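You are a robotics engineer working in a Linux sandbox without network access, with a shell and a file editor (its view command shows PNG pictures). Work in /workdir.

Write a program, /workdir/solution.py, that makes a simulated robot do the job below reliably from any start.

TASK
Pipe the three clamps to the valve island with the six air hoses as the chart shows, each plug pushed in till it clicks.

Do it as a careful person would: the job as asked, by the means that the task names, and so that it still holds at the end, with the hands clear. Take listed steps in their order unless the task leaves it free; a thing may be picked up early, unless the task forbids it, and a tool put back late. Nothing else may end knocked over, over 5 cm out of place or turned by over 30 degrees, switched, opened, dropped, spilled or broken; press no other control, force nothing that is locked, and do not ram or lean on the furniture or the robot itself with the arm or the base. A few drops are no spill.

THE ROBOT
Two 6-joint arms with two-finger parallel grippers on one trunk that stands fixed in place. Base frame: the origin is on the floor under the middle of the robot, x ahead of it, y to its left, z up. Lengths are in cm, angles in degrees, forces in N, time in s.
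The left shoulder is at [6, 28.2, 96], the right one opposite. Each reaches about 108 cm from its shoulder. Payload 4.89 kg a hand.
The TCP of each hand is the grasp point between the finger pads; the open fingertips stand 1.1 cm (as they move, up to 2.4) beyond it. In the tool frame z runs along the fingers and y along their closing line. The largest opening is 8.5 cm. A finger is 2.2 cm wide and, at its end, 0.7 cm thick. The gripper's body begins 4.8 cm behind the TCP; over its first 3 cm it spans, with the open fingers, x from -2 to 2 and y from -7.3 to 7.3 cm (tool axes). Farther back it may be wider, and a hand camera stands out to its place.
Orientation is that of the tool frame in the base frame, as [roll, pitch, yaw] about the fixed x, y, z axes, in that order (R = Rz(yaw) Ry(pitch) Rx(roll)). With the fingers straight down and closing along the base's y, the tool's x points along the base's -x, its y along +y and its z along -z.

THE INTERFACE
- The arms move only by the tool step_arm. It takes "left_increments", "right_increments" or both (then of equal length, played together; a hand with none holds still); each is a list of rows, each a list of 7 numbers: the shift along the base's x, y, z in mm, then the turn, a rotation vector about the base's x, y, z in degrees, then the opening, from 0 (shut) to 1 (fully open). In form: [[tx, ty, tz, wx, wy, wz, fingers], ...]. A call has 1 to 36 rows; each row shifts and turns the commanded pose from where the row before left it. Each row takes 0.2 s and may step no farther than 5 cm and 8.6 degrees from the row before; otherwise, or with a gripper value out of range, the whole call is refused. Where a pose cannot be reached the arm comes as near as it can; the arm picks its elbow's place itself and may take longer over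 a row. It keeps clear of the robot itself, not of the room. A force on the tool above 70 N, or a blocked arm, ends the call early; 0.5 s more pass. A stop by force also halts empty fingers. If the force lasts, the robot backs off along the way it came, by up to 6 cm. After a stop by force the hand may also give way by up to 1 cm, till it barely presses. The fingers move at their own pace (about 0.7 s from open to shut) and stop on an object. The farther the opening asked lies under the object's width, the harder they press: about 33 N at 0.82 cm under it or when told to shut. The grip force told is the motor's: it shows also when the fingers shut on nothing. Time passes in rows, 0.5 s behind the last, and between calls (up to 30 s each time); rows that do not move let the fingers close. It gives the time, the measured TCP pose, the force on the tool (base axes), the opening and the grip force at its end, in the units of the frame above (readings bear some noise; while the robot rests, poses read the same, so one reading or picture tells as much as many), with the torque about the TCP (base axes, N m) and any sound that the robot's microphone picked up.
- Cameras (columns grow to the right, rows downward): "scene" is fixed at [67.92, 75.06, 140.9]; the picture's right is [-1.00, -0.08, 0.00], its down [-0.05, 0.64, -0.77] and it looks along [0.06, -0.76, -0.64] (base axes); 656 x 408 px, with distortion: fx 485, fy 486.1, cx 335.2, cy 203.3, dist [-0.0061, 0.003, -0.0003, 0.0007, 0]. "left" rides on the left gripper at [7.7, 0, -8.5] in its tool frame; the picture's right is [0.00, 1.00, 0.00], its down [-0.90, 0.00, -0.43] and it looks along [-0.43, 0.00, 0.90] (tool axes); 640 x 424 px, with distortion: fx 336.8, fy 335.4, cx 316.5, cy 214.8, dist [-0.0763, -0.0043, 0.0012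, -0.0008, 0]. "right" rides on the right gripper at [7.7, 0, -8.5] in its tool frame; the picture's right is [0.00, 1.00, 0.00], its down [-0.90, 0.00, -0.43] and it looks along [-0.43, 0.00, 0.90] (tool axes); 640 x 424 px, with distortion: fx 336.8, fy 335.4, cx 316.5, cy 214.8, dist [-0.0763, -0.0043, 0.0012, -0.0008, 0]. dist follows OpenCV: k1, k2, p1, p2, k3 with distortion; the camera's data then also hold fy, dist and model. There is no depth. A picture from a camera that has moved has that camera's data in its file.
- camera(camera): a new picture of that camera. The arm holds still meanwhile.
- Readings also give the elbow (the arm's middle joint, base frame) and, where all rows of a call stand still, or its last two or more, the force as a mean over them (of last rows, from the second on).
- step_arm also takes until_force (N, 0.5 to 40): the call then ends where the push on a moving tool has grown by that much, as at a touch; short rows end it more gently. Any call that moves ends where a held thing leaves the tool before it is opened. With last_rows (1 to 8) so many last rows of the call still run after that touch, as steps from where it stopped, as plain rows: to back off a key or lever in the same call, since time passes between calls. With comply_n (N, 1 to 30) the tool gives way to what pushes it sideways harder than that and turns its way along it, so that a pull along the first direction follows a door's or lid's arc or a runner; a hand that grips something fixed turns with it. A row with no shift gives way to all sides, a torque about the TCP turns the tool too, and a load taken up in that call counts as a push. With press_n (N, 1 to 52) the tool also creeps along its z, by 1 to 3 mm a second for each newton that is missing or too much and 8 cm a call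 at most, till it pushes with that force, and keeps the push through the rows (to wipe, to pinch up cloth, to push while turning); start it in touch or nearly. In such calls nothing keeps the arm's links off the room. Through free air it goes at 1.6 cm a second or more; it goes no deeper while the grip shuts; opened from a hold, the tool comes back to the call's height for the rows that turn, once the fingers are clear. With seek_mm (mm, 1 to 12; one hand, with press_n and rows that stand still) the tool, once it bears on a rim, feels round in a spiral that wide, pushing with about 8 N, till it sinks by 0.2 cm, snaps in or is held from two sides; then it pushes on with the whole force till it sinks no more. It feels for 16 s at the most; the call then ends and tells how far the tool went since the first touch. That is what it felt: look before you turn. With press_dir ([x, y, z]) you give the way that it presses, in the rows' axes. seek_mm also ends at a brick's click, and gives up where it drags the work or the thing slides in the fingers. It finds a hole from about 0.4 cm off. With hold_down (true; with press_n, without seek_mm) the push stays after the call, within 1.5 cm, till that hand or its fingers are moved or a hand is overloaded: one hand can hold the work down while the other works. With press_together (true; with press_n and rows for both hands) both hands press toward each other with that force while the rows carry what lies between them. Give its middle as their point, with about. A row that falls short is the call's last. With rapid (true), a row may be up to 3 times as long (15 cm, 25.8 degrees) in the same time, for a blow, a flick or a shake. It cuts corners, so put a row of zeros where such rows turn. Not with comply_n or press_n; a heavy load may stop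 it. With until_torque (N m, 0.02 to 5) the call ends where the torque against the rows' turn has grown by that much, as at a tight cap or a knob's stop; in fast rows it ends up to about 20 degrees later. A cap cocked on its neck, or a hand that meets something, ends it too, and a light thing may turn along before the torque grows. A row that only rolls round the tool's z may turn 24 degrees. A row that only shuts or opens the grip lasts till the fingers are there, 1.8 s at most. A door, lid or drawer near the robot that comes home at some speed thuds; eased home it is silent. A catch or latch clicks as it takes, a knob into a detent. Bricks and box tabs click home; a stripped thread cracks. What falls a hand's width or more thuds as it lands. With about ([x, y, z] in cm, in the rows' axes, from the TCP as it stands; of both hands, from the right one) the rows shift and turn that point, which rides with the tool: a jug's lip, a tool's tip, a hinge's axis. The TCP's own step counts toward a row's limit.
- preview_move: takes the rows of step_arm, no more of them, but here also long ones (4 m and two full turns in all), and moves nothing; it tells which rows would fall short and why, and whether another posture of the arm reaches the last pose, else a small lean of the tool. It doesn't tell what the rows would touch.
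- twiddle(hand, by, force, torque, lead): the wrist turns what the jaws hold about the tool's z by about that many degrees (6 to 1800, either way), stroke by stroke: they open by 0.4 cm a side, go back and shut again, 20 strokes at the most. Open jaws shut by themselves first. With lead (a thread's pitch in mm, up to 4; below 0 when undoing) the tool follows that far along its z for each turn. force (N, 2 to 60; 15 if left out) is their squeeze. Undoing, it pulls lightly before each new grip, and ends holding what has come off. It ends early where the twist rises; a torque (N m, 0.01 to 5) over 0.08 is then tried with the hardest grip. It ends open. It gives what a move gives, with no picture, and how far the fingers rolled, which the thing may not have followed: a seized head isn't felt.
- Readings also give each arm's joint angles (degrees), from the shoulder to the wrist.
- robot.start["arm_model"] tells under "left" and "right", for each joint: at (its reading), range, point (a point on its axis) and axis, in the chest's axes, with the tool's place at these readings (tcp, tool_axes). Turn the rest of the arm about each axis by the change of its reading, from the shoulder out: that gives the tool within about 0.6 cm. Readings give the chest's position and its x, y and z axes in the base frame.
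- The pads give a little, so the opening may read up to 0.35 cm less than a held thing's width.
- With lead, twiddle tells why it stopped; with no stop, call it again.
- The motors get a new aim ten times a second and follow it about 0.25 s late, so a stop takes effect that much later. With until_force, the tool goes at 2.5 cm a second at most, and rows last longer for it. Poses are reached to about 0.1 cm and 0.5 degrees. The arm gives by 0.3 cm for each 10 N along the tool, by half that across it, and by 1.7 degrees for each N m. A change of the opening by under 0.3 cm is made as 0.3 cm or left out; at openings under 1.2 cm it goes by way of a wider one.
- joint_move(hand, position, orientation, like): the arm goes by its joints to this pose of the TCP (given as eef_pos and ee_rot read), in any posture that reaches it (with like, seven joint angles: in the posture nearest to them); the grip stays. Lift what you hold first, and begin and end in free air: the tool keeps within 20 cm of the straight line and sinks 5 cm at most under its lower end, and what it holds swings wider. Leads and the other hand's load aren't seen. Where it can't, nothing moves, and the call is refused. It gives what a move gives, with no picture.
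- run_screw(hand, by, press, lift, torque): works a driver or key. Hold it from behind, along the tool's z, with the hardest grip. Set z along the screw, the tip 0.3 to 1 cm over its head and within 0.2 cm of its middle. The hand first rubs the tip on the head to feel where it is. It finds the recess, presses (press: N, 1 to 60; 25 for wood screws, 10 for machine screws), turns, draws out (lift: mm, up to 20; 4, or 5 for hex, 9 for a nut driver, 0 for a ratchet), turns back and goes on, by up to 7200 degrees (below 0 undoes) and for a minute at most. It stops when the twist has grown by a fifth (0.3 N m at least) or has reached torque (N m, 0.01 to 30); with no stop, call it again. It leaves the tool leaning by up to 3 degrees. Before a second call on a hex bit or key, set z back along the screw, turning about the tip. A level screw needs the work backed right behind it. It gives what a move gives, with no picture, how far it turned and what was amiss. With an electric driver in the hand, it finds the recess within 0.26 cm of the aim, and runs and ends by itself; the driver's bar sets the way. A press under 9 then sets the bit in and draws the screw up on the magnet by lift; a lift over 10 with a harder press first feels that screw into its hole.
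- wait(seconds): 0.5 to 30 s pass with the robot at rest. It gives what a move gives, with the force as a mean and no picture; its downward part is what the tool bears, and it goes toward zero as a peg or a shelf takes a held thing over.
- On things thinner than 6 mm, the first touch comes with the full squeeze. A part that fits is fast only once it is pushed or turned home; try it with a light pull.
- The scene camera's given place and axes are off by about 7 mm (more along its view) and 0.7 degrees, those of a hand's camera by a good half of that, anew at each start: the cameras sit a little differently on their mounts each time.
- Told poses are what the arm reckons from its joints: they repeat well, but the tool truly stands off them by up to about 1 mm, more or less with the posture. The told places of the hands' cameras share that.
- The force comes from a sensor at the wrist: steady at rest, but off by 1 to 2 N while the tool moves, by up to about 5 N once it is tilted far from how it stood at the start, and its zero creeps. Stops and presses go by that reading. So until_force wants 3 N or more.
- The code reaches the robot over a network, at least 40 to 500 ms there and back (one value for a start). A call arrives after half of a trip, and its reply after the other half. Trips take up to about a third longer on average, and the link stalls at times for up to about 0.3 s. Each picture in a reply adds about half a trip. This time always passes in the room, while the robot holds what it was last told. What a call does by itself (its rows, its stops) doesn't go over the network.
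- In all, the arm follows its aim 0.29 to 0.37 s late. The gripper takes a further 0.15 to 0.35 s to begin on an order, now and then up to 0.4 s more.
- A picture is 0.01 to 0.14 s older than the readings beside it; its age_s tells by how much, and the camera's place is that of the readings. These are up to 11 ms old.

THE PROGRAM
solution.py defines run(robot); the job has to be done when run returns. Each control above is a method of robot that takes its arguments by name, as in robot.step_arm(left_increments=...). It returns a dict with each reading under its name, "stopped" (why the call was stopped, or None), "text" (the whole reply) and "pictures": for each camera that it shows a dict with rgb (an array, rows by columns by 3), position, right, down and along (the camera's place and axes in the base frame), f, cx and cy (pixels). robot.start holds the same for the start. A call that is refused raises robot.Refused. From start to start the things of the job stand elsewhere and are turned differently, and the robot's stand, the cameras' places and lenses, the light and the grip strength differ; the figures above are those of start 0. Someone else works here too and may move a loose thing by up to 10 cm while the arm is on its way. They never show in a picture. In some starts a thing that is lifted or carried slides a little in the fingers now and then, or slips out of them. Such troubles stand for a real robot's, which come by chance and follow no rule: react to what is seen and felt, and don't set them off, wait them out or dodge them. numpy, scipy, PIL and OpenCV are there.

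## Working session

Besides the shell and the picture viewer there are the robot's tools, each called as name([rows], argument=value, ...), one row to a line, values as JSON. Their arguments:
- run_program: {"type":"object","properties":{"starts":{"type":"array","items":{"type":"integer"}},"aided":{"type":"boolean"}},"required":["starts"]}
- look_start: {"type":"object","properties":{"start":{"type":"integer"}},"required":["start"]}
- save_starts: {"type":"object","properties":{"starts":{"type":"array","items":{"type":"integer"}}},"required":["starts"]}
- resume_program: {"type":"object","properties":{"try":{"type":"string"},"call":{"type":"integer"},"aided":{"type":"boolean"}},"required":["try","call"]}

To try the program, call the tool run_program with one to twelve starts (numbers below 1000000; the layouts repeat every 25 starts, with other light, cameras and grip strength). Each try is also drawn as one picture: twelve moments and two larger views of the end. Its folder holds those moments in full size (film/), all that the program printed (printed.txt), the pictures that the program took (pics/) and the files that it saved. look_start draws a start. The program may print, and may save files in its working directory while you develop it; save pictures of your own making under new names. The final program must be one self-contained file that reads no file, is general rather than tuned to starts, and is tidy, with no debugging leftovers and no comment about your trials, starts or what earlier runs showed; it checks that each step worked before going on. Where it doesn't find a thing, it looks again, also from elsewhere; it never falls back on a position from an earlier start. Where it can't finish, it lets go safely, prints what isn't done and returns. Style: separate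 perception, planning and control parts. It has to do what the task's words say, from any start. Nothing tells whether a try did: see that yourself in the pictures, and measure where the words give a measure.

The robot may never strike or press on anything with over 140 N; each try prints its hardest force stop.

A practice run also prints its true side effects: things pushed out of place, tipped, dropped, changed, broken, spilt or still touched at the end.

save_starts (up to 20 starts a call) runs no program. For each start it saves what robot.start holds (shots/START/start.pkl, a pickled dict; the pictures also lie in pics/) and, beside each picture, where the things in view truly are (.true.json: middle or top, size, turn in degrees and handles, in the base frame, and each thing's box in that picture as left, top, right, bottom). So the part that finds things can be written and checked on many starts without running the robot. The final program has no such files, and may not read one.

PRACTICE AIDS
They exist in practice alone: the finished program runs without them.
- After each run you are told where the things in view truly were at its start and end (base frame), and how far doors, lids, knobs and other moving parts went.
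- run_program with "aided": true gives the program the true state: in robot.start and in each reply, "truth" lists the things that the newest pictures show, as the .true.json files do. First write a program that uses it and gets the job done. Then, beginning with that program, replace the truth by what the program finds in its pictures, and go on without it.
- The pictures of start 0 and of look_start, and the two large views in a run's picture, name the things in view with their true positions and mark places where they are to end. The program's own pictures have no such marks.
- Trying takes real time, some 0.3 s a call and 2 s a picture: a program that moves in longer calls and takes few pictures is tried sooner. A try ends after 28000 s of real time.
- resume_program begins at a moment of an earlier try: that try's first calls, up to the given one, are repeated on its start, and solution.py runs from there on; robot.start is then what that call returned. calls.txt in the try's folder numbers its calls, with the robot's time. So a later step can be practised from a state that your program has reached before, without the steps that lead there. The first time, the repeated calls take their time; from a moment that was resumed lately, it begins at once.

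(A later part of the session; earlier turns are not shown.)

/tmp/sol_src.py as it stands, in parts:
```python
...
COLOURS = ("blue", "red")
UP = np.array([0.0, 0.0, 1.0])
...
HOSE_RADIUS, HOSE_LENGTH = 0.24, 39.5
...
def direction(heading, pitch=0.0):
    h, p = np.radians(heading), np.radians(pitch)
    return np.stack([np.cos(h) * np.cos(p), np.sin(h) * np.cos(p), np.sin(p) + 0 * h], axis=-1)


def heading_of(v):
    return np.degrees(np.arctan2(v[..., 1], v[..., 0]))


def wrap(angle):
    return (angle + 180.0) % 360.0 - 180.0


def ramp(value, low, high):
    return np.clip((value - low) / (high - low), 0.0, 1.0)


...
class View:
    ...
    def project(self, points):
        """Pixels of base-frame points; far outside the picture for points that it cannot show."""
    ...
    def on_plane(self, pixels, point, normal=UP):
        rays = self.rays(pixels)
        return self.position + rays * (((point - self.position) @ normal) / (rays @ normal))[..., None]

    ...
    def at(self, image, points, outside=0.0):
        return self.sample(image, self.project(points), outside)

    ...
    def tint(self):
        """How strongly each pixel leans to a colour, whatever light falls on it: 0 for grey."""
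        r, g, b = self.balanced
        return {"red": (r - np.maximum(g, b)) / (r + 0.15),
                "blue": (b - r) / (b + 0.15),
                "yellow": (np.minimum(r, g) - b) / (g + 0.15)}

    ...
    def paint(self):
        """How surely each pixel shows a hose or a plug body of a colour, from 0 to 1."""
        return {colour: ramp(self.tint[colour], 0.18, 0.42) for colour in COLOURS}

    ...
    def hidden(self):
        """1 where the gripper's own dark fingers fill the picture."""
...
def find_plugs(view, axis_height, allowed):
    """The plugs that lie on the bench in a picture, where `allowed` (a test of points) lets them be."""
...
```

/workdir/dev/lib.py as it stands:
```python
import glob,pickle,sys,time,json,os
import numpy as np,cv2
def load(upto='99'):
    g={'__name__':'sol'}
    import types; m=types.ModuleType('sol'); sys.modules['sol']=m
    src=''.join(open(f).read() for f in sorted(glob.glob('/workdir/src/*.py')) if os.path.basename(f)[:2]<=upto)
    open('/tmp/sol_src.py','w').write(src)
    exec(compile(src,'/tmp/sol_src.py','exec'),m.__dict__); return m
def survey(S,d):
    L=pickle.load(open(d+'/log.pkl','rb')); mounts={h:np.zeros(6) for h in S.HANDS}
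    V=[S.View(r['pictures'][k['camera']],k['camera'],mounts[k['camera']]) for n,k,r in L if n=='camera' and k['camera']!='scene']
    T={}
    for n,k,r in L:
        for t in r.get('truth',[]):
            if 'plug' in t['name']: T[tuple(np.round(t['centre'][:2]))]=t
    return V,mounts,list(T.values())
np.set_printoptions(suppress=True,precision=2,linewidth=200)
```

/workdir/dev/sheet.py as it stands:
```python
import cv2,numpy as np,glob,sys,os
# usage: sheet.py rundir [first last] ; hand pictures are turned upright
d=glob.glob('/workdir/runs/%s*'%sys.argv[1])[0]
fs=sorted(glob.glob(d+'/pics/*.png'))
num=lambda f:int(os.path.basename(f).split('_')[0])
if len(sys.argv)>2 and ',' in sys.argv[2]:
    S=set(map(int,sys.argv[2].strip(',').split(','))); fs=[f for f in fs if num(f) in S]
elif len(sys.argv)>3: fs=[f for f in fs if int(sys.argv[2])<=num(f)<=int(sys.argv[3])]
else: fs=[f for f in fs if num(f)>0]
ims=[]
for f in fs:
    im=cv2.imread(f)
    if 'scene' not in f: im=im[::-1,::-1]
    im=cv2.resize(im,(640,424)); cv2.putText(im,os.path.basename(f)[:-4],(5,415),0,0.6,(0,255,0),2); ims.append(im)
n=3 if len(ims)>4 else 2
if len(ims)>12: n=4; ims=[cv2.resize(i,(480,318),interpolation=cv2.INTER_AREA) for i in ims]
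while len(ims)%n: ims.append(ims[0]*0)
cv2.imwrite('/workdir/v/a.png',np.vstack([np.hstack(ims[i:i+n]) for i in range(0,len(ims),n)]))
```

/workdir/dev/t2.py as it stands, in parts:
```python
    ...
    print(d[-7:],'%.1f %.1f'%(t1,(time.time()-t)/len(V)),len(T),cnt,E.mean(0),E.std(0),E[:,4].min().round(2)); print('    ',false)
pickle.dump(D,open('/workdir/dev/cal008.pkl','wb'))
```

View /workdir/v/b.png

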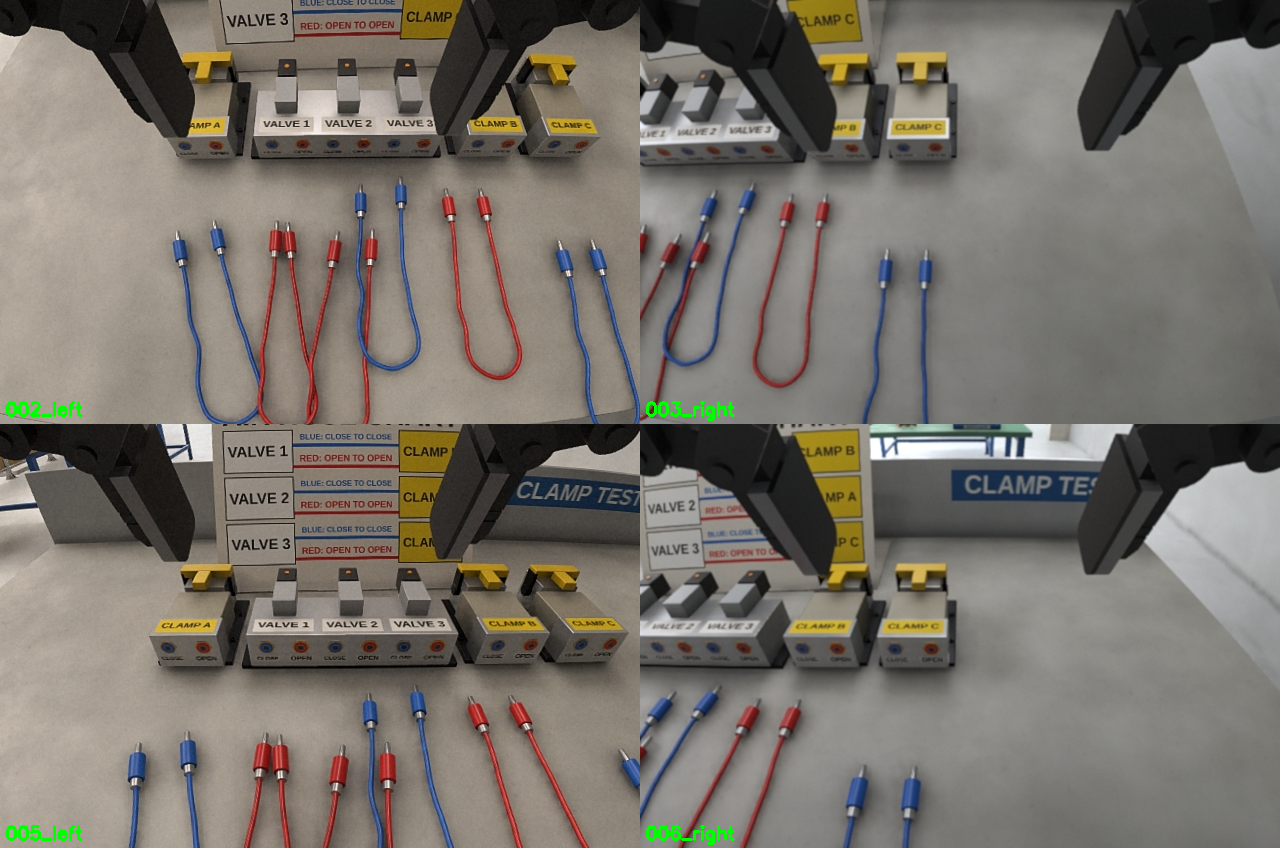

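View /workdir/start0/pics/000_scene.png

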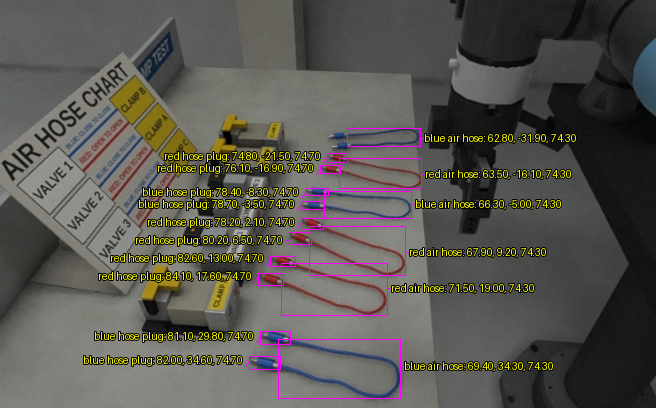

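```bash
cd /workdir && df -h . | tail -1 && cat > src/50_hoses.py <<'EOF'
# ---- hoses ---------------------------------------------------------------------------

TRACE_STEP = 0.5


def hose_costs(view, colour):
    """What it costs a traced hose to pass each pixel: nothing on its colour, little where it may be hidden."""
    other = cv2.dilate(view.paint[COLOURS[1 - COLOURS.index(colour)]], np.ones((3, 3), np.uint8))
    own = ramp(view.tint[colour], 0.08, 0.42)
    return ((1 - own) * (1 - 0.7 * np.maximum(other, view.hidden))).astype(np.float32)


def hose_end(view, plug, height):
    """Where a plug's hose seems to begin on a level plane, its heading there, and the length that this adds."""
    first, second = view.on_plane(view.project(np.array([plug.tail, plug.tail - plug.axis])), UP * height)
    return first, heading_of(second - first), 0.7 * (first - plug.tail) @ plug.axis


def trace_hose(view, costs, plug, others, height):
    """Follows a plug's hose by beam search. Gives the cost and the course of the best way to each other plug."""
    start, heading, extra = hose_end(view, plug, height)
    ends = [hose_end(view, other, height) for other in others]
    bends = np.array([-28.0, -16.0, -8.0, -3.0, 0.0, 3.0, 8.0, 16.0, 28.0])
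    points, headings, totals = start[None], np.array([heading]), np.zeros(1)
    history, best = [], [(np.inf, 0, 0)] * len(others)
    for step in range(1, int((HOSE_LENGTH + 8) / TRACE_STEP)):
        parents = np.repeat(np.arange(len(points)), len(bends))
        headings = (headings[:, None] + bends).ravel()
        points = points[parents] + TRACE_STEP * direction(headings)
        totals = (totals[:, None] + 0.5 * (bends / 25) ** 2).ravel() + view.at(costs, points, outside=0.3)
        order = np.argsort(totals)
        cells = np.round(np.column_stack([points[:, :2] / 0.2, headings % 360 / 8])[order]) @ (1e8, 1e3, 1)
        keep = order[np.sort(np.unique(cells, return_index=True)[1])[:900]]
        points, headings, totals = points[keep], headings[keep], totals[keep]
        history.append((points, parents[keep]))
        for k, (end, end_heading, end_extra) in enumerate(ends):
            surplus = step * TRACE_STEP - HOSE_LENGTH - extra - end_extra
            if abs(surplus) < 8:
                final = (totals + ((points - end) ** 2).sum(axis=1) / 0.4 ** 2 + (surplus / 1.5) ** 2
                         + (wrap(headings - end_heading - 180) / 30) ** 2)
                best[k] = min(best[k], (final.min(), step, final.argmin()))
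    results = []
    for cost, steps, index in best:
        course = []
        for points, parents in reversed(history[:steps]):
            course.append(points[index])
            index = parents[index]
        results.append((cost, np.array([start] + course[::-1])))
    return results


EOF
cat > dev/t3.py <<'EOF'
from lib import *
import itertools
S=load()
CAL=pickle.load(open('/workdir/dev/cal008.pkl','rb'))
ims=[]
for d,m,P in CAL:
    V,mounts,T=survey(S,d)
    for h in m: mounts[h][:]=m[h]
    face=np.mean([p[1][0] for p in P])
    for v in V[:2]:
        t=time.time()
        pl=[p for p in S.find_plugs(v,74.75,lambda p:(p[:,0]<face-1)&(p[:,0]>30)) if p.score>0.6]
        im=cv2.resize(v.rgb[...,::-1],None,fx=1,fy=1).copy(); out=[]
        for c in S.COLOURS:
            own=sorted([p for p in pl if p.colour==c],key=lambda p:-p.centre[1]); costs=S.hose_costs(v,c)
            for i,p in enumerate(own):
                oth=[q for q in own if q is not p]
                if not oth: continue
                R=S.trace_hose(v,costs,p,oth,74.25)
                o=np.argsort([r[0] for r in R]); k=o[0]
                out.append('%s%d-%d %.1f L%.1f (%s)'%(c[0],i,own.index(oth[k]),R[k][0],(len(R[k][1])-1)*.5,'%.0f'%R[o[1]][0] if len(o)>1 else ''))
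                if R[k][0]<25: cv2.polylines(im,[(v.project(R[k][1])*16).astype(np.int32)],False,(0,255,0) if i%2 else (0,255,255),1,cv2.LINE_AA,4)
        print(d[-7:],v.hand[0],'%.1f'%(time.time()-t),' | '.join(out)); ims.append(im[::-1,::-1][110:])
for j in range(2):
    I=ims[12*j:12*j+12]
    cv2.imwrite('/workdir/v/t%d.png'%j,np.vstack([np.hstack(I[i:i+3]) for i in range(0,12,3)]))
EOF
cd dev && python3 t3.py
```

```text
/dev/vda        252G  1.8G   80G   3% /
_start1 l 1.8 b0-1 4.3 L40.5 (5989) | b1-0 3.9 L40.5 (7936) | b2-3 2.8 L40.5 (1313) | b3-2 3.0 L41.0 (1378) | b4-3 5084.7 L32.0 (5489) | r0-2 3.4 L40.5 (39) | r1-3 3.4 L41.0 (39) | r2-0 3.2 L40.5 (20) | r3-1 3.0 L41.0 (20) | r4-5 2.2 L41.0 (3613) | r5-4 2.4 L41.0 (2152)
_start1 r 1.7 b0-1 2.8 L40.5 (1332) | b1-0 3.3 L41.0 (1410) | b2-3 2.4 L41.0 (2757) | b3-2 2.5 L41.0 (1517) | r0-2 2.2 L41.0 (40) | r1-3 2.6 L41.0 (43) | r2-0 2.4 L41.0 (18) | r3-1 2.8 L41.0 (19) | r4-5 2.5 L41.0 (3622) | r5-4 2.4 L41.0 (2182)
start10 l 2.0 b0-1 4.4 L40.5 (1353) | b1-0 4.4 L41.0 (2773) | b2-3 2.7 L41.0 (2245) | b3-2 2.4 L41.0 (1424) | b4-5 4046.5 L32.0 (11270) | b5-4 4874.3 L32.0 (9757) | r0-2 4.4 L39.5 (5) | r1-0 5091.2 L32.0 (5145) | r2-0 4924.1 L32.0 (5087) | r3-0 4250.6 L32.0 (4292) | r4-5 2.4 L41.0 (1272) | r5-4 2.7 L41.0 (509)
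start10 r 1.3 b0-1 7.4 L41.0 (2145) | b1-0 7.6 L41.5 (3199) | b2-3 6141.1 L32.0 (8240) | b3-2 5688.5 L32.0 (11854) | r0-1 6204.9 L32.0 (9522) | r1-0 2769.4 L32.0 (7968) | r2-3 3.0 L41.0 (1266) | r3-2 2.7 L40.5 (518)
start12 l 1.3 b0-1 2.6 L41.0 () | b1-0 2.3 L41.0 () | r0-1 2.6 L41.0 (85) | r1-0 2.6 L41.0 (411) | r2-3 2.6 L41.0 (415) | r3-2 2.6 L41.0 (77) | r4-5 2.1 L41.0 (2304) | r5-4 2.4 L41.0 (1336)
start12 r 1.7 b0-1 9.3 L41.0 (2369) | b1-0 9.5 L41.0 (3737) | b2-3 3.3 L41.0 (3994) | b3-2 3.3 L41.0 (2591) | r0-1 5.3 L41.0 (87) | r1-0 5.3 L41.0 (400) | r2-3 4.7 L41.0 (375) | r3-2 4.8 L41.0 (70) | r4-5 3.5 L41.0 (2129) | r5-4 3.6 L41.0 (1182)
start15 l 1.7 b0-1 6003.8 L32.0 (14470) | b1-0 5508.8 L32.0 (10818) | b2-3 2.7 L41.0 (2821) | b3-2 2.6 L41.0 (1643) | r0-1 2.9 L40.5 (6) | r1-0 3.2 L40.5 (512) | r2-3 2.3 L40.5 (5) | r3-2 2.2 L40.5 (70) | r4-5 5696.6 L32.0 (6138) | r5-4 5355.0 L32.0 (6212)
start15 r 2.0 b0-1 4216.1 L32.0 (9846) | b1-0 5508.3 L32.0 (11340) | b2-3 2.7 L41.0 (1624) | b3-2 2.5 L41.0 (1670) | b4-5 4.1 L41.0 (1915) | b5-4 4.2 L41.0 (307) | r0-1 3.8 L41.0 (7) | r1-0 4.0 L41.5 (517) | r2-3 2.5 L40.5 (6) | r3-2 2.4 L40.5 (12) | r4-5 2.7 L41.0 (1514) | r5-4 2.4 L40.5 (596)
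_start2 l 1.3 b0-1 2.6 L41.0 (5188) | b1-0 2.8 L41.0 (7042) | b2-3 2.5 L41.0 (7145) | b3-2 2.5 L41.0 (4825) | r0-1 2.5 L41.0 (3555) | r1-0 2.4 L41.0 (5090) | r2-3 4603.6 L32.0 (8013) | r3-2 5387.1 L32.0 (7459)
_start2 r 1.8 b0-1 5266.7 L32.0 (8676) | b1-0 5259.7 L32.0 (9204) | b2-3 2.5 L41.0 (2078) | b3-2 3.0 L41.0 (3383) | b4-5 2.5 L40.5 (3217) | b5-4 2.5 L41.0 (1904) | r0-1 2.6 L41.0 (122) | r1-0 2.2 L40.5 (398) | r2-1 617.3 L47.0 (666) | r3-4 2.4 L41.0 (3335) | r4-3 2.3 L41.0 (2094)
start25 l 1.6 b0-1 2.9 L41.0 (6233) | b1-0 2.7 L41.0 (8402) | b2-3 2.4 L41.0 (8452) | b3-2 2.6 L41.0 (6401) | r0-1 3.3 L41.0 (156) | r1-0 2.9 L41.0 (558) | r2-3 2.6 L41.0 (554) | r3-2 2.5 L41.0 (140) | r4-5 2.4 L41.0 (3182) | r5-4 2.1 L41.0 (1920)
start25 r 1.6 b0-1 2.4 L41.0 (1878) | b1-0 2.5 L41.0 (3082) | b2-3 2.6 L41.0 (2676) | b3-2 2.5 L41.0 (1614) | r0-1 2.7 L41.0 (172) | r1-0 2.5 L41.0 (595) | r2-3 2.7 L41.0 (580) | r3-2 2.9 L40.5 (160) | r4-5 2.6 L41.0 (3114) | r5-4 2.4 L41.0 (1899)
_start3 l 1.5 b0-1 2.6 L41.0 (5866) | b1-0 2.8 L41.0 (7771) | b2-3 2.8 L41.0 (8712) | b3-2 2.2 L41.0 (6398) | r0-1 2.3 L41.0 (97) | r1-0 2.3 L41.0 (433) | r2-1 368.0 L43.0 (898) | r3-4 3.4 L41.0 (4018) | r4-3 3.3 L41.0 (2448)
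_start3 r 1.8 b0-1 5490.5 L32.0 (13904) | b1-0 5546.6 L32.0 (14318) | b2-3 3.3 L41.5 (1346) | b3-2 3.1 L41.0 (2648) | b4-5 2.8 L40.5 (2005) | b5-4 2.7 L41.0 (1207) | r0-1 3.1 L41.0 (93) | r1-0 3.4 L41.0 (422) | r2-1 482.4 L41.5 (981) | r3-4 2.4 L41.0 (3935) | r4-3 2.6 L41.0 (2435)
_start4 l 1.9 b0-1 3.1 L41.0 (4259) | b1-0 3.5 L41.0 (6042) | b2-3 3.0 L41.0 (1136) | b3-2 2.9 L41.0 (1773) | b4-5 6.4 L41.5 (1176) | b5-4 6.5 L41.5 (596) | r0-1 3.0 L41.0 (12) | r1-0 3.0 L41.0 (6) | r2-3 2.4 L41.0 (6) | r3-2 2.4 L41.0 (12) | r4-5 4.5 L41.5 (1997) | r5-4 4.4 L41.0 (965)
_start4 r 1.6 b0-1 2.5 L41.0 (823) | b1-0 2.6 L41.0 (1698) | b2-3 4.8 L41.0 (1127) | b3-2 4.1 L41.0 (592) | r0-1 2.3 L40.5 (11) | r1-0 2.4 L40.5 (6) | r2-3 3.6 L40.0 (5) | r3-2 3.6 L40.5 (11) | r4-5 4.5 L40.5 (2017) | r5-4 4.5 L41.0 (824)
_start5 l 1.5 b0-1 2.8 L40.5 (4331) | b1-0 2.8 L40.5 (5652) | b2-3 2.7 L41.0 (7271) | b3-2 3.0 L41.0 (5032) | r0-1 3.1 L41.0 (314) | r1-0 3.0 L41.0 (868) | r2-3 2.9 L41.0 (866) | r3-2 2.8 L41.0 (324) | r4-5 2.5 L41.0 (2404) | r5-4 2.6 L41.0 (1401)
_start5 r 1.6 b0-1 2.4 L41.0 (2800) | b1-0 2.5 L41.0 (4133) | b2-3 2.7 L41.0 (4064) | b3-2 2.7 L41.0 (2674) | r0-1 2.6 L41.0 (333) | r1-0 2.7 L41.0 (873) | r2-3 2.6 L41.0 (863) | r3-2 2.6 L41.0 (307) | r4-5 3.1 L41.0 (2230) | r5-4 3.0 L40.5 (1227)
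_start6 l 1.4 b0-1 2.9 L41.0 (4293) | b1-0 2.8 L41.0 (4230) | b2-3 2018.7 L32.0 (18163) | b3-2 6.5 L39.5 (5866) | r0-1 5.2 L41.0 (387) | r1-0 5.6 L41.0 (918) | r2-3 2.3 L41.0 (1287) | r3-2 2.3 L40.5 (538) | r4-3 6222.9 L32.0 (7283)
_start6 r 2.0 b0-1 3.0 L41.5 (5714) | b1-0 3.0 L41.5 (4410) | b2-3 2.6 L41.0 (1239) | b3-2 2.8 L40.5 (2216) | b4-5 2.4 L40.5 (1798) | b5-4 2.2 L40.5 (932) | r0-1 4395.6 L32.0 (7066) | r1-0 5597.4 L32.0 (9006) | r2-3 2.8 L41.0 (1314) | r3-2 3.0 L41.0 (565) | r4-5 2.5 L41.0 (3613) | r5-4 2.5 L41.0 (2236)
_start7 l 2.0 b0-1 2.9 L41.0 (4421) | b1-0 2.8 L41.0 (6106) | b2-3 2.5 L41.0 (1300) | b3-2 2.6 L41.0 (2053) | b4-5 5934.8 L32.0 (11158) | b5-4 5329.9 L32.0 (13830) | r0-1 2.4 L41.0 (222) | r1-0 2.6 L41.0 (760) | r2-3 2.7 L40.5 (794) | r3-2 2.4 L40.5 (256) | r4-5 2.5 L41.0 (1790) | r5-4 2.3 L41.0 (660)
_start7 r 1.5 b0-1 2.5 L41.0 (963) | b1-0 2.6 L41.0 (1944) | b2-3 5863.8 L32.0 (11395) | b3-2 5697.4 L32.0 (15324) | r0-1 4431.4 L32.0 (4502) | r1-2 2.2 L40.5 (681) | r2-1 2.1 L40.5 (214) | r3-4 2.1 L40.5 (1832) | r4-3 2.6 L41.0 (681)
_start8 l 1.5 b0-1 2.6 L41.0 (6896) | b1-0 2.7 L41.0 (8949) | b2-3 3.9 L41.5 (5982) | b3-2 4.1 L41.5 (6110) | r0-1 2.6 L41.0 (114) | r1-0 2.7 L41.0 (498) | r2-3 2.8 L41.0 (356) | r3-2 2.7 L41.0 (183) | r4-1 7416.3 L32.0 (7701)
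_start8 r 2.0 b0-1 5943.5 L32.0 (13875) | b1-0 2873.8 L32.0 (15566) | b2-3 4.2 L41.0 (909) | b3-2 4.0 L41.0 (963) | b4-5 5919.1 L32.0 (9805) | b5-4 5284.7 L32.0 (11290) | r0-1 2.3 L40.5 (148) | r1-0 2.4 L40.5 (496) | r2-3 2.4 L40.5 (257) | r3-2 2.0 L40.5 (174) | r4-5 2.9 L40.5 (1626) | r5-4 2.6 L40.5 (802)
```

View /workdir/v/t0.png

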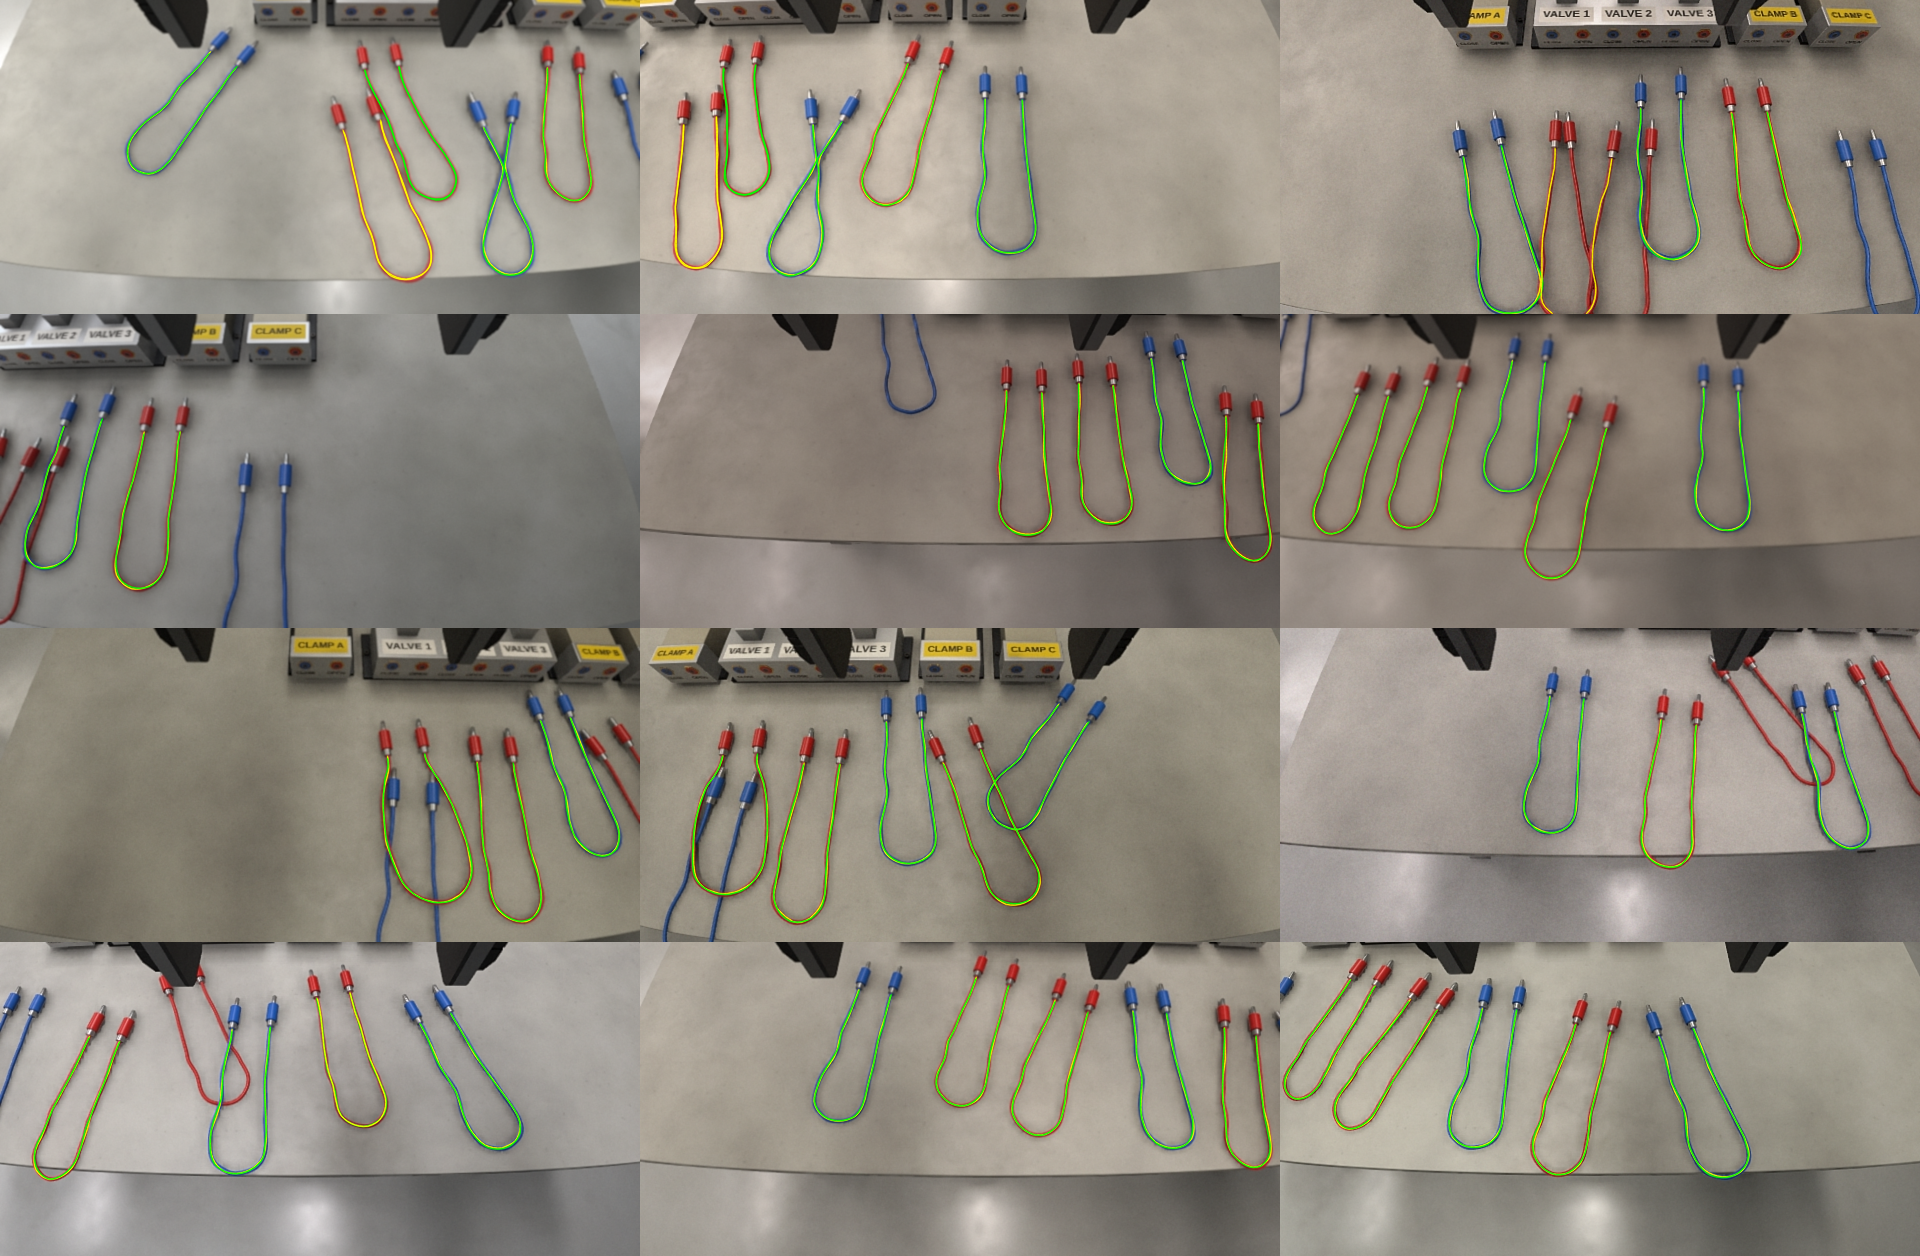

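```bash
cd /workdir && python3 - <<'EOF'
import pickle
for r in ('005','006','007'):
    L=pickle.load(open(f'runs/{r}_start0/log.pkl','rb'))
    for n,k,rep in L:
        if n=='step_arm' and (rep.get('heard') or rep.get('stopped') or 'press_n' in k):
            print(r,{a:b for a,b in k.items() if 'incr' not in a},repr(rep.get('heard')),'|',rep['stopped'],'|',[x for x in rep if not x.startswith(('left','right','chest'))])
            if 'seek_mm' in k: print(rep['text'][:900])
EOF
tail -5 runs/007_start0/calls.txt | cut -c1-200; tail -8 runs/008_start1/printed.txt | cut -c1-250; cat runs/008_start1/pics/002_left.json
```

```text
23 31.3 s step_arm
24 32.6 s step_arm
25 33.9 s step_arm
26 35.1 s step_arm
27 35.2 s camera
camera {'camera': 'right'} real 1.9 ['right'] None
step_arm {} real 1.9 [] None
camera {'camera': 'left'} real 1.9 ['left'] None
camera {'camera': 'right'} real 1.5 ['right'] None
step_arm {} real 1.9 [] None
camera {'camera': 'left'} real 2.3 ['left'] None
camera {'camera': 'right'} real 2.0 ['right'] None
real 45.47817134857178
{"position": [52.37, 19.93, 114.37], "right": [-0.0008, 1.0, 0.0001], "down": [0.903, 0.0007, 0.4296], "along": [0.4296, 0.0004, -0.903], "f": 336.8, "cx": 316.5, "cy": 214.8, "fy": 335.4, "dist": [-0.0763, -0.0043, 0.0012, -0.0008, 0], "model": "radial", "age_s": 0.015}Traceback (most recent call last):
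  File "<stdin>", line 3, in <module>
FileNotFoundError: [Errno 2] No such file or directory: 'runs/005_start0/log.pkl'
```

```bash
cd /workdir && ls runs/00[4567]_start0; grep -h -i -E "heard|snap|pop|seek|stopp|ended" runs/00[4567]_start0/printed.txt | cut -c1-700 | head -20
```

```text
runs/004_start0:
calls.txt
film
film.png
log.pkl
pics
printed.txt
solution.py

runs/005_start0:
calls.txt
film
film.png
pics
printed.txt
solution.py

runs/006_start0:
calls.txt
film
film.png
pics
printed.txt
solution.py

runs/007_start0:
calls.txt
film
film.png
pics
printed.txt
solution.py
step_arm {'until_force': 4} real 1.9 [] stopped in row 8 (left hand): the force on the tool changed by as much as was asked; the commanded pose now lies on the row's line, as far along as the tool got
[1, 0, 0] 13 31.0 [85.05, 16.22, 80.07] [-179.7, 14.8, -179.9] [-1.4, 1.0, -0.4] [-0.11, -0.16, -0.04] stopped in row 9 (left hand): the force on the tool changed by as much as was asked; the commanded pose now lies on the row's line, as far along as the tool got ["stopped in row 9 (left hand): the force on the tool changed by as much as was asked; the commanded pose now lies on the row's line, as far along as the tool got"]
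[1, 0, 0] 13 35.5 [85.21, 16.09, 79.96] [-179.7, 14.8, -179.9] [-0.6, 0.3, -0.4] [-0.1, -0.09, -0.06] stopped in row 11 (left hand): the force on the tool changed by as much as was asked; the commanded pose now lies on the row's line, as far along as the tool got ["stopped in row 11 (left hand): the force on the tool changed by as much as was asked; the commanded pose now lies on the row's line, as far along as the tool got"]
[1, 0, 0] 13 40.4 [85.37, 16.01, 80.03] [-179.9, 14.6, -179.8] [-1.3, 1.0, 0.1] [-0.03, -0.11, -0.01] stopped in row 12 (left hand): the force on the tool changed by as much as was asked; the commanded pose now lies on the row's line, as far along as the tool got ["stopped in row 12 (left hand): the force on the tool changed by as much as was asked; the commanded pose now lies on the row's line, as far along as the tool got"]
[1, 0, 0] 13 44.8 [85.12, 16.14, 80.09] [-179.7, 14.4, -179.9] [-0.7, 0.5, -0.4] [-0.14, -0.08, -0.06] stopped in row 10 (left hand): the force on the tool changed by as much as was asked; the commanded pose now lies on the row's line, as far along as the tool got ["stopped in row 10 (left hand): the force on the tool changed by as much as was asked; the commanded pose now lies on the row's line, as far along as the tool got"]
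[1, 0, 0] 13 49.5 [85.27, 16.06, 80.02] [-179.7, 14.7, 179.9] [-0.7, 0.1, -0.7] [-0.09, -0.1, -0.04] stopped in row 11 (left hand): the force on the tool changed by as much as was asked; the commanded pose now lies on the row's line, as far along as the tool got ["stopped in row 11 (left hand): the force on the tool changed by as much as was asked; the commanded pose now lies on the row's line, as far along as the tool got"]
[1, 0, 0] 13 53.6 [85.04, 16.21, 79.85] [-179.7, 14.7, 180.0] [-1.0, 1.0, -0.4] [-0.13, -0.12, -0.04] stopped in row 9 (left hand): the force on the tool changed by as much as was asked; the commanded pose now lies on the row's line, as far along as the tool got ["stopped in row 9 (left hand): the force on the tool changed by as much as was asked; the commanded pose now lies on the row's line, as far along as the tool got"]
[1, 0, 0] 13 58.2 [85.25, 16.07, 79.97] [-179.7, 14.7, 179.9] [-0.8, 0.4, -0.2] [-0.07, -0.12, -0.03] stopped in row 11 (left hand): the force on the tool changed by as much as was asked; the commanded pose now lies on the row's line, as far along as the tool got ["stopped in row 11 (left hand): the force on the tool changed by as much as was asked; the commanded pose now lies on the row's line, as far along as the tool got"]
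[1, 0, 0] 13 62.5 [85.05, 16.33, 80.08] [-179.7, 14.7, -180.0] [-1.2, 0.7, -0.4] [-0.07, -0.15, -0.03] stopped in row 9 (left hand): the force on the tool changed by as much as was asked; the commanded pose now lies on the row's line, as far along as the tool got ["stopped in row 9 (left hand): the force on the tool changed by as much as was asked; the commanded pose now lies on the row's line, as far along as the tool got"]
[1, 0, 0] 13 66.5 [85.05, 16.29, 79.93] [-179.7, 14.7, -180.0] [-1.1, 1.0, -0.1] [-0.12, -0.1, -0.04] stopped in row 8 (left hand): the force on the tool changed by as much as was asked; the commanded pose now lies on the row's line, as far along as the tool got ["stopped in row 8 (left hand): the force on the tool changed by as much as was asked; the commanded pose now lies on the row's line, as far along as the tool got"]
[1, 0, 0] 13 70.8 [85.01, 16.2, 80.2] [-179.7, 14.7, -180.0] [-0.7, 1.1, -0.6] [-0.13, -0.09, -0.05] stopped in row 9 (left hand): the force on the tool changed by as much as was asked; the commanded pose now lies on the row's line, as far along as the tool got ["stopped in row 9 (left hand): the force on the tool changed by as much as was asked; the commanded pose now lies on the row's line, as far along as the tool got"]
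[1, 0, 0] 13 75.0 [85.11, 16.15, 79.87] [-179.7, 14.7, 180.0] [-0.5, 0.9, -0.3] [-0.11, -0.11, -0.04] stopped in row 9 (left hand): the force on the tool changed by as much as was asked; the commanded pose now lies on the row's line, as far along as the tool got ["stopped in row 9 (left hand): the force on the tool changed by as much as was asked; the commanded pose now lies on the row's line, as far along as the tool got"]
[ 0.  -3.  -0.5] 1 13.9 [84.5, 16.02, 80.02] [-179.8, 14.8, -179.9] [-0.2, 1.3, -0.4] [-0.15, -0.09, -0.05] 1.48 [] ['stopped', 'text', 'truth', 'pictures']
[1 0 0] 13 16.7 [85.29, 16.02, 80.0] [-179.8, 14.8, -179.9] [-0.6, 1.1, -0.2] [-0.05, -0.12, -0.01] 1.48 ["stopped in row 10 (left hand): the force on the tool changed by as much as was asked; the commanded pose now lies on the row's line, as far along as the tool got"] ['stopped', 'text', 'stopped in row 10 (left hand)', 'truth', 'pictures']
[1 0 0] 2 18.0 [85.39, 16.03, 80.0] [-179.7, 14.7, -179.9] [-3.0, 1.0, 0.1] [-0.07, -0.09, -0.02] 1.48 [] ['stopped', 'text', 'truth', 'pictures']
[1 0 0] 2 19.1 [85.51, 16.01, 80.01] [-179.8, 14.5, -179.9] [-6.4, 1.3, -0.1] [-0.09, 0.0, -0.01] 1.48 [] ['stopped', 'text', 'truth', 'pictures']
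[1 0 0] 2 20.1 [85.84, 16.01, 80.01] [-179.7, 14.6, -179.9] [-3.9, 1.3, -0.5] [-0.16, -0.09, -0.04] 1.48 [] ['stopped', 'text', 'truth', 'pictures']
[1 0 0] 2 21.2 [85.92, 16.03, 80.0] [-179.8, 14.5, -179.9] [-6.9, 1.6, -0.1] [-0.15, -0.04, -0.03] 1.48 [] ['stopped', 'text', 'truth', 'pictures']
[1 0 0] 2 22.3 [86.01, 16.0, 80.01] [-179.8, 14.3, -179.9] [-10.5, 1.6, 0.5] [-0.12, 0.04, -0.02] 1.48 [] ['stopped', 'text', 'truth', 'pictures']
[1 0 0] 2 23.4 [86.12, 16.01, 80.02] [-179.8, 14.1, -179.9] [-15.0, 1.9, 1.3] [-0.11, 0.12, -0.02] 1.48 [] ['stopped', 'text', 'truth', 'pictures']
```

```bash
cd /workdir && tail -n 14 runs/006_start0/printed.txt | cut -c1-600; echo; tail -n 14 runs/007_start0/printed.txt | cut -c1-900
```

```text
[1 0 0] 2 30.0 [86.86, 15.99, 79.88] [-180.0, 13.3, -179.9] [-27.7, 4.4, 0.8] [-0.03, 0.45, 0.1] 1.48 [] ['stopped', 'text', 'truth', 'pictures']
camera {'camera': 'left'} real 1.6 ['left'] None
[('b', [82.5, 35.1, 74.8], -48.0, 90), ('b', [87.6, 16.0, 78.0], -90.0, 90)]
[-1  0  0] 4 31.6 [86.84, 16.0, 79.86] [-179.8, 13.7, -180.0] [-16.8, 1.9, -0.1] [-0.08, 0.31, 0.0] 1.48 [] ['stopped', 'text', 'truth', 'pictures']
[-1  0  0] 2 32.7 [86.83, 16.0, 79.85] [-179.8, 13.9, 180.0] [-10.0, 1.4, -2.6] [-0.09, 0.24, -0.02] 1.48 [] ['stopped', 'text', 'truth', 'pictures']
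camera {'camera': 'left'} real 1.5 ['left'] None
[('b', [82.5, 35.1, 74.8], -48.0, 90), ('b', [87.6, 16.0, 78.0], -90.0, 91)]
[0 0 0] 1 34.6 [86.83, 16.0, 79.86] [-179.8, 13.8, 180.0] [-0.4, 1.0, -0.1] [-0.11, -0.1, -0.03] 2.85 [] ['stopped', 'text', 'truth', 'pictures']
camera {'camera': 'left'} real 1.9 ['left'] None
[('b', [82.5, 35.1, 74.8], -48.0, 90), ('b', [87.6, 16.0, 78.0], -90.0, 91)]
[-5  0 20] 3 36.0 [85.54, 16.02, 86.0] [-179.8, 14.9, -180.0] [-0.1, 0.8, -0.7] [-0.09, -0.08, -0.03] 2.88 [] ['stopped', 'text', 'truth', 'pictures']
camera {'camera': 'left'} real 1.6 ['left'] None
[('b', [82.5, 35.1, 74.8], -48.0, 90), ('b', [87.6, 16.0, 78.0], -90.0, 91)]
camera {'camera': 'scene'} real 1.3 ['scene'] None

[1 0 0] 13 {'until_force': 4} 16.3 [85.05, 16.25, 80.2] [-179.7, 14.8, -179.9] [-0.7, 0.9, -0.4] 1.48 ["stopped in row 9 (left hand): the force on the tool changed by as much as was asked; the commanded pose now lies on the row's line, as far along as the tool got"]
[0 0 0] 3 {'press_n': 22, 'seek_mm': 4, 'press_dir': [1, 0, 0]} 24.6 [86.94, 16.01, 80.1] [-179.7, 6.3, 179.9] [-3.0, -0.7, 1.2] 1.48 ['the left tool went since the first touch: [1.88, -0.23, -0.13]', 'heard: snap', 'stopped in row 3 (left hand): it sank and bears again, or is held from two sides; the commanded pose is now the measured one']
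camera {'camera': 'left'} real 2.1 ['left'] None
[('b', [82.5, 35.1, 74.8], -48.0, 90), ('b', [87.6, 16.0, 78.0], -90.0, 89)]
[-1  0  0] 3 {} 26.1 [86.93, 16.01, 80.1] [-179.7, 6.4, 179.9] [5.4, -1.1, -0.8] 1.48 []
[-1  0  0] 3 {} 27.4 [86.71, 16.0, 80.09] [-179.7, 6.5, 180.0] [8.3, -0.6, -1.4] 1.48 []
[-1  0  0] 3 {} 28.7 [86.17, 16.02, 80.08] [-179.7, 6.2, -180.0] [2.9, 0.8, 1.1] 1.48 []
[-1  0  0] 3 {} 29.9 [85.8, 16.02, 80.09] [-179.7, 6.1, -180.0] [-1.1, 1.0, 2.4] 1.48 ['heard: pop']
[-1  0  0] 3 {} 31.3 [85.53, 15.99, 80.03] [-179.7, 6.0, 179.9] [-0.1, 0.6, -0.2] 1.48 []
[-1  0  0] 3 {} 32.6 [85.21, 15.97, 80.04] [-179.7, 6.0, 179.9] [0.3, 0.5, -0.1] 1.48 []
[-1  0  0] 3 {} 33.9 [84.91, 15.95, 80.0] [-179.7, 6.0, 179.9] [0.0, 0.4, -0.1] 1.48 []
[-1  0  0] 3 {} 35.1 [84.58, 16.05, 80.0] [-179.7, 6.0, 179.9] [0.0, 0.2, 0.1] 1.48 []
camera {'camera': 'left'} real 2.0 ['left'] None
[('b', [82.3, 34.8, 74.8], -45.0, 90), ('b', [85.2, 16.0, 77.9], -90.0, 89)]
```

```bash
cd /workdir && ls runs/004_start0/pics | grep png | tr '\n' ' '; python3 dev/sheet.py 004_start0
```

```text
000_left.png 000_right.png 000_scene.png 002_left.png 004_left.png 009_left.png 011_left.png 014_left.png 016_left.png 017_scene.png 027_left.png 029_left.png 031_left.png 032_scene.png 034_left.png 
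```

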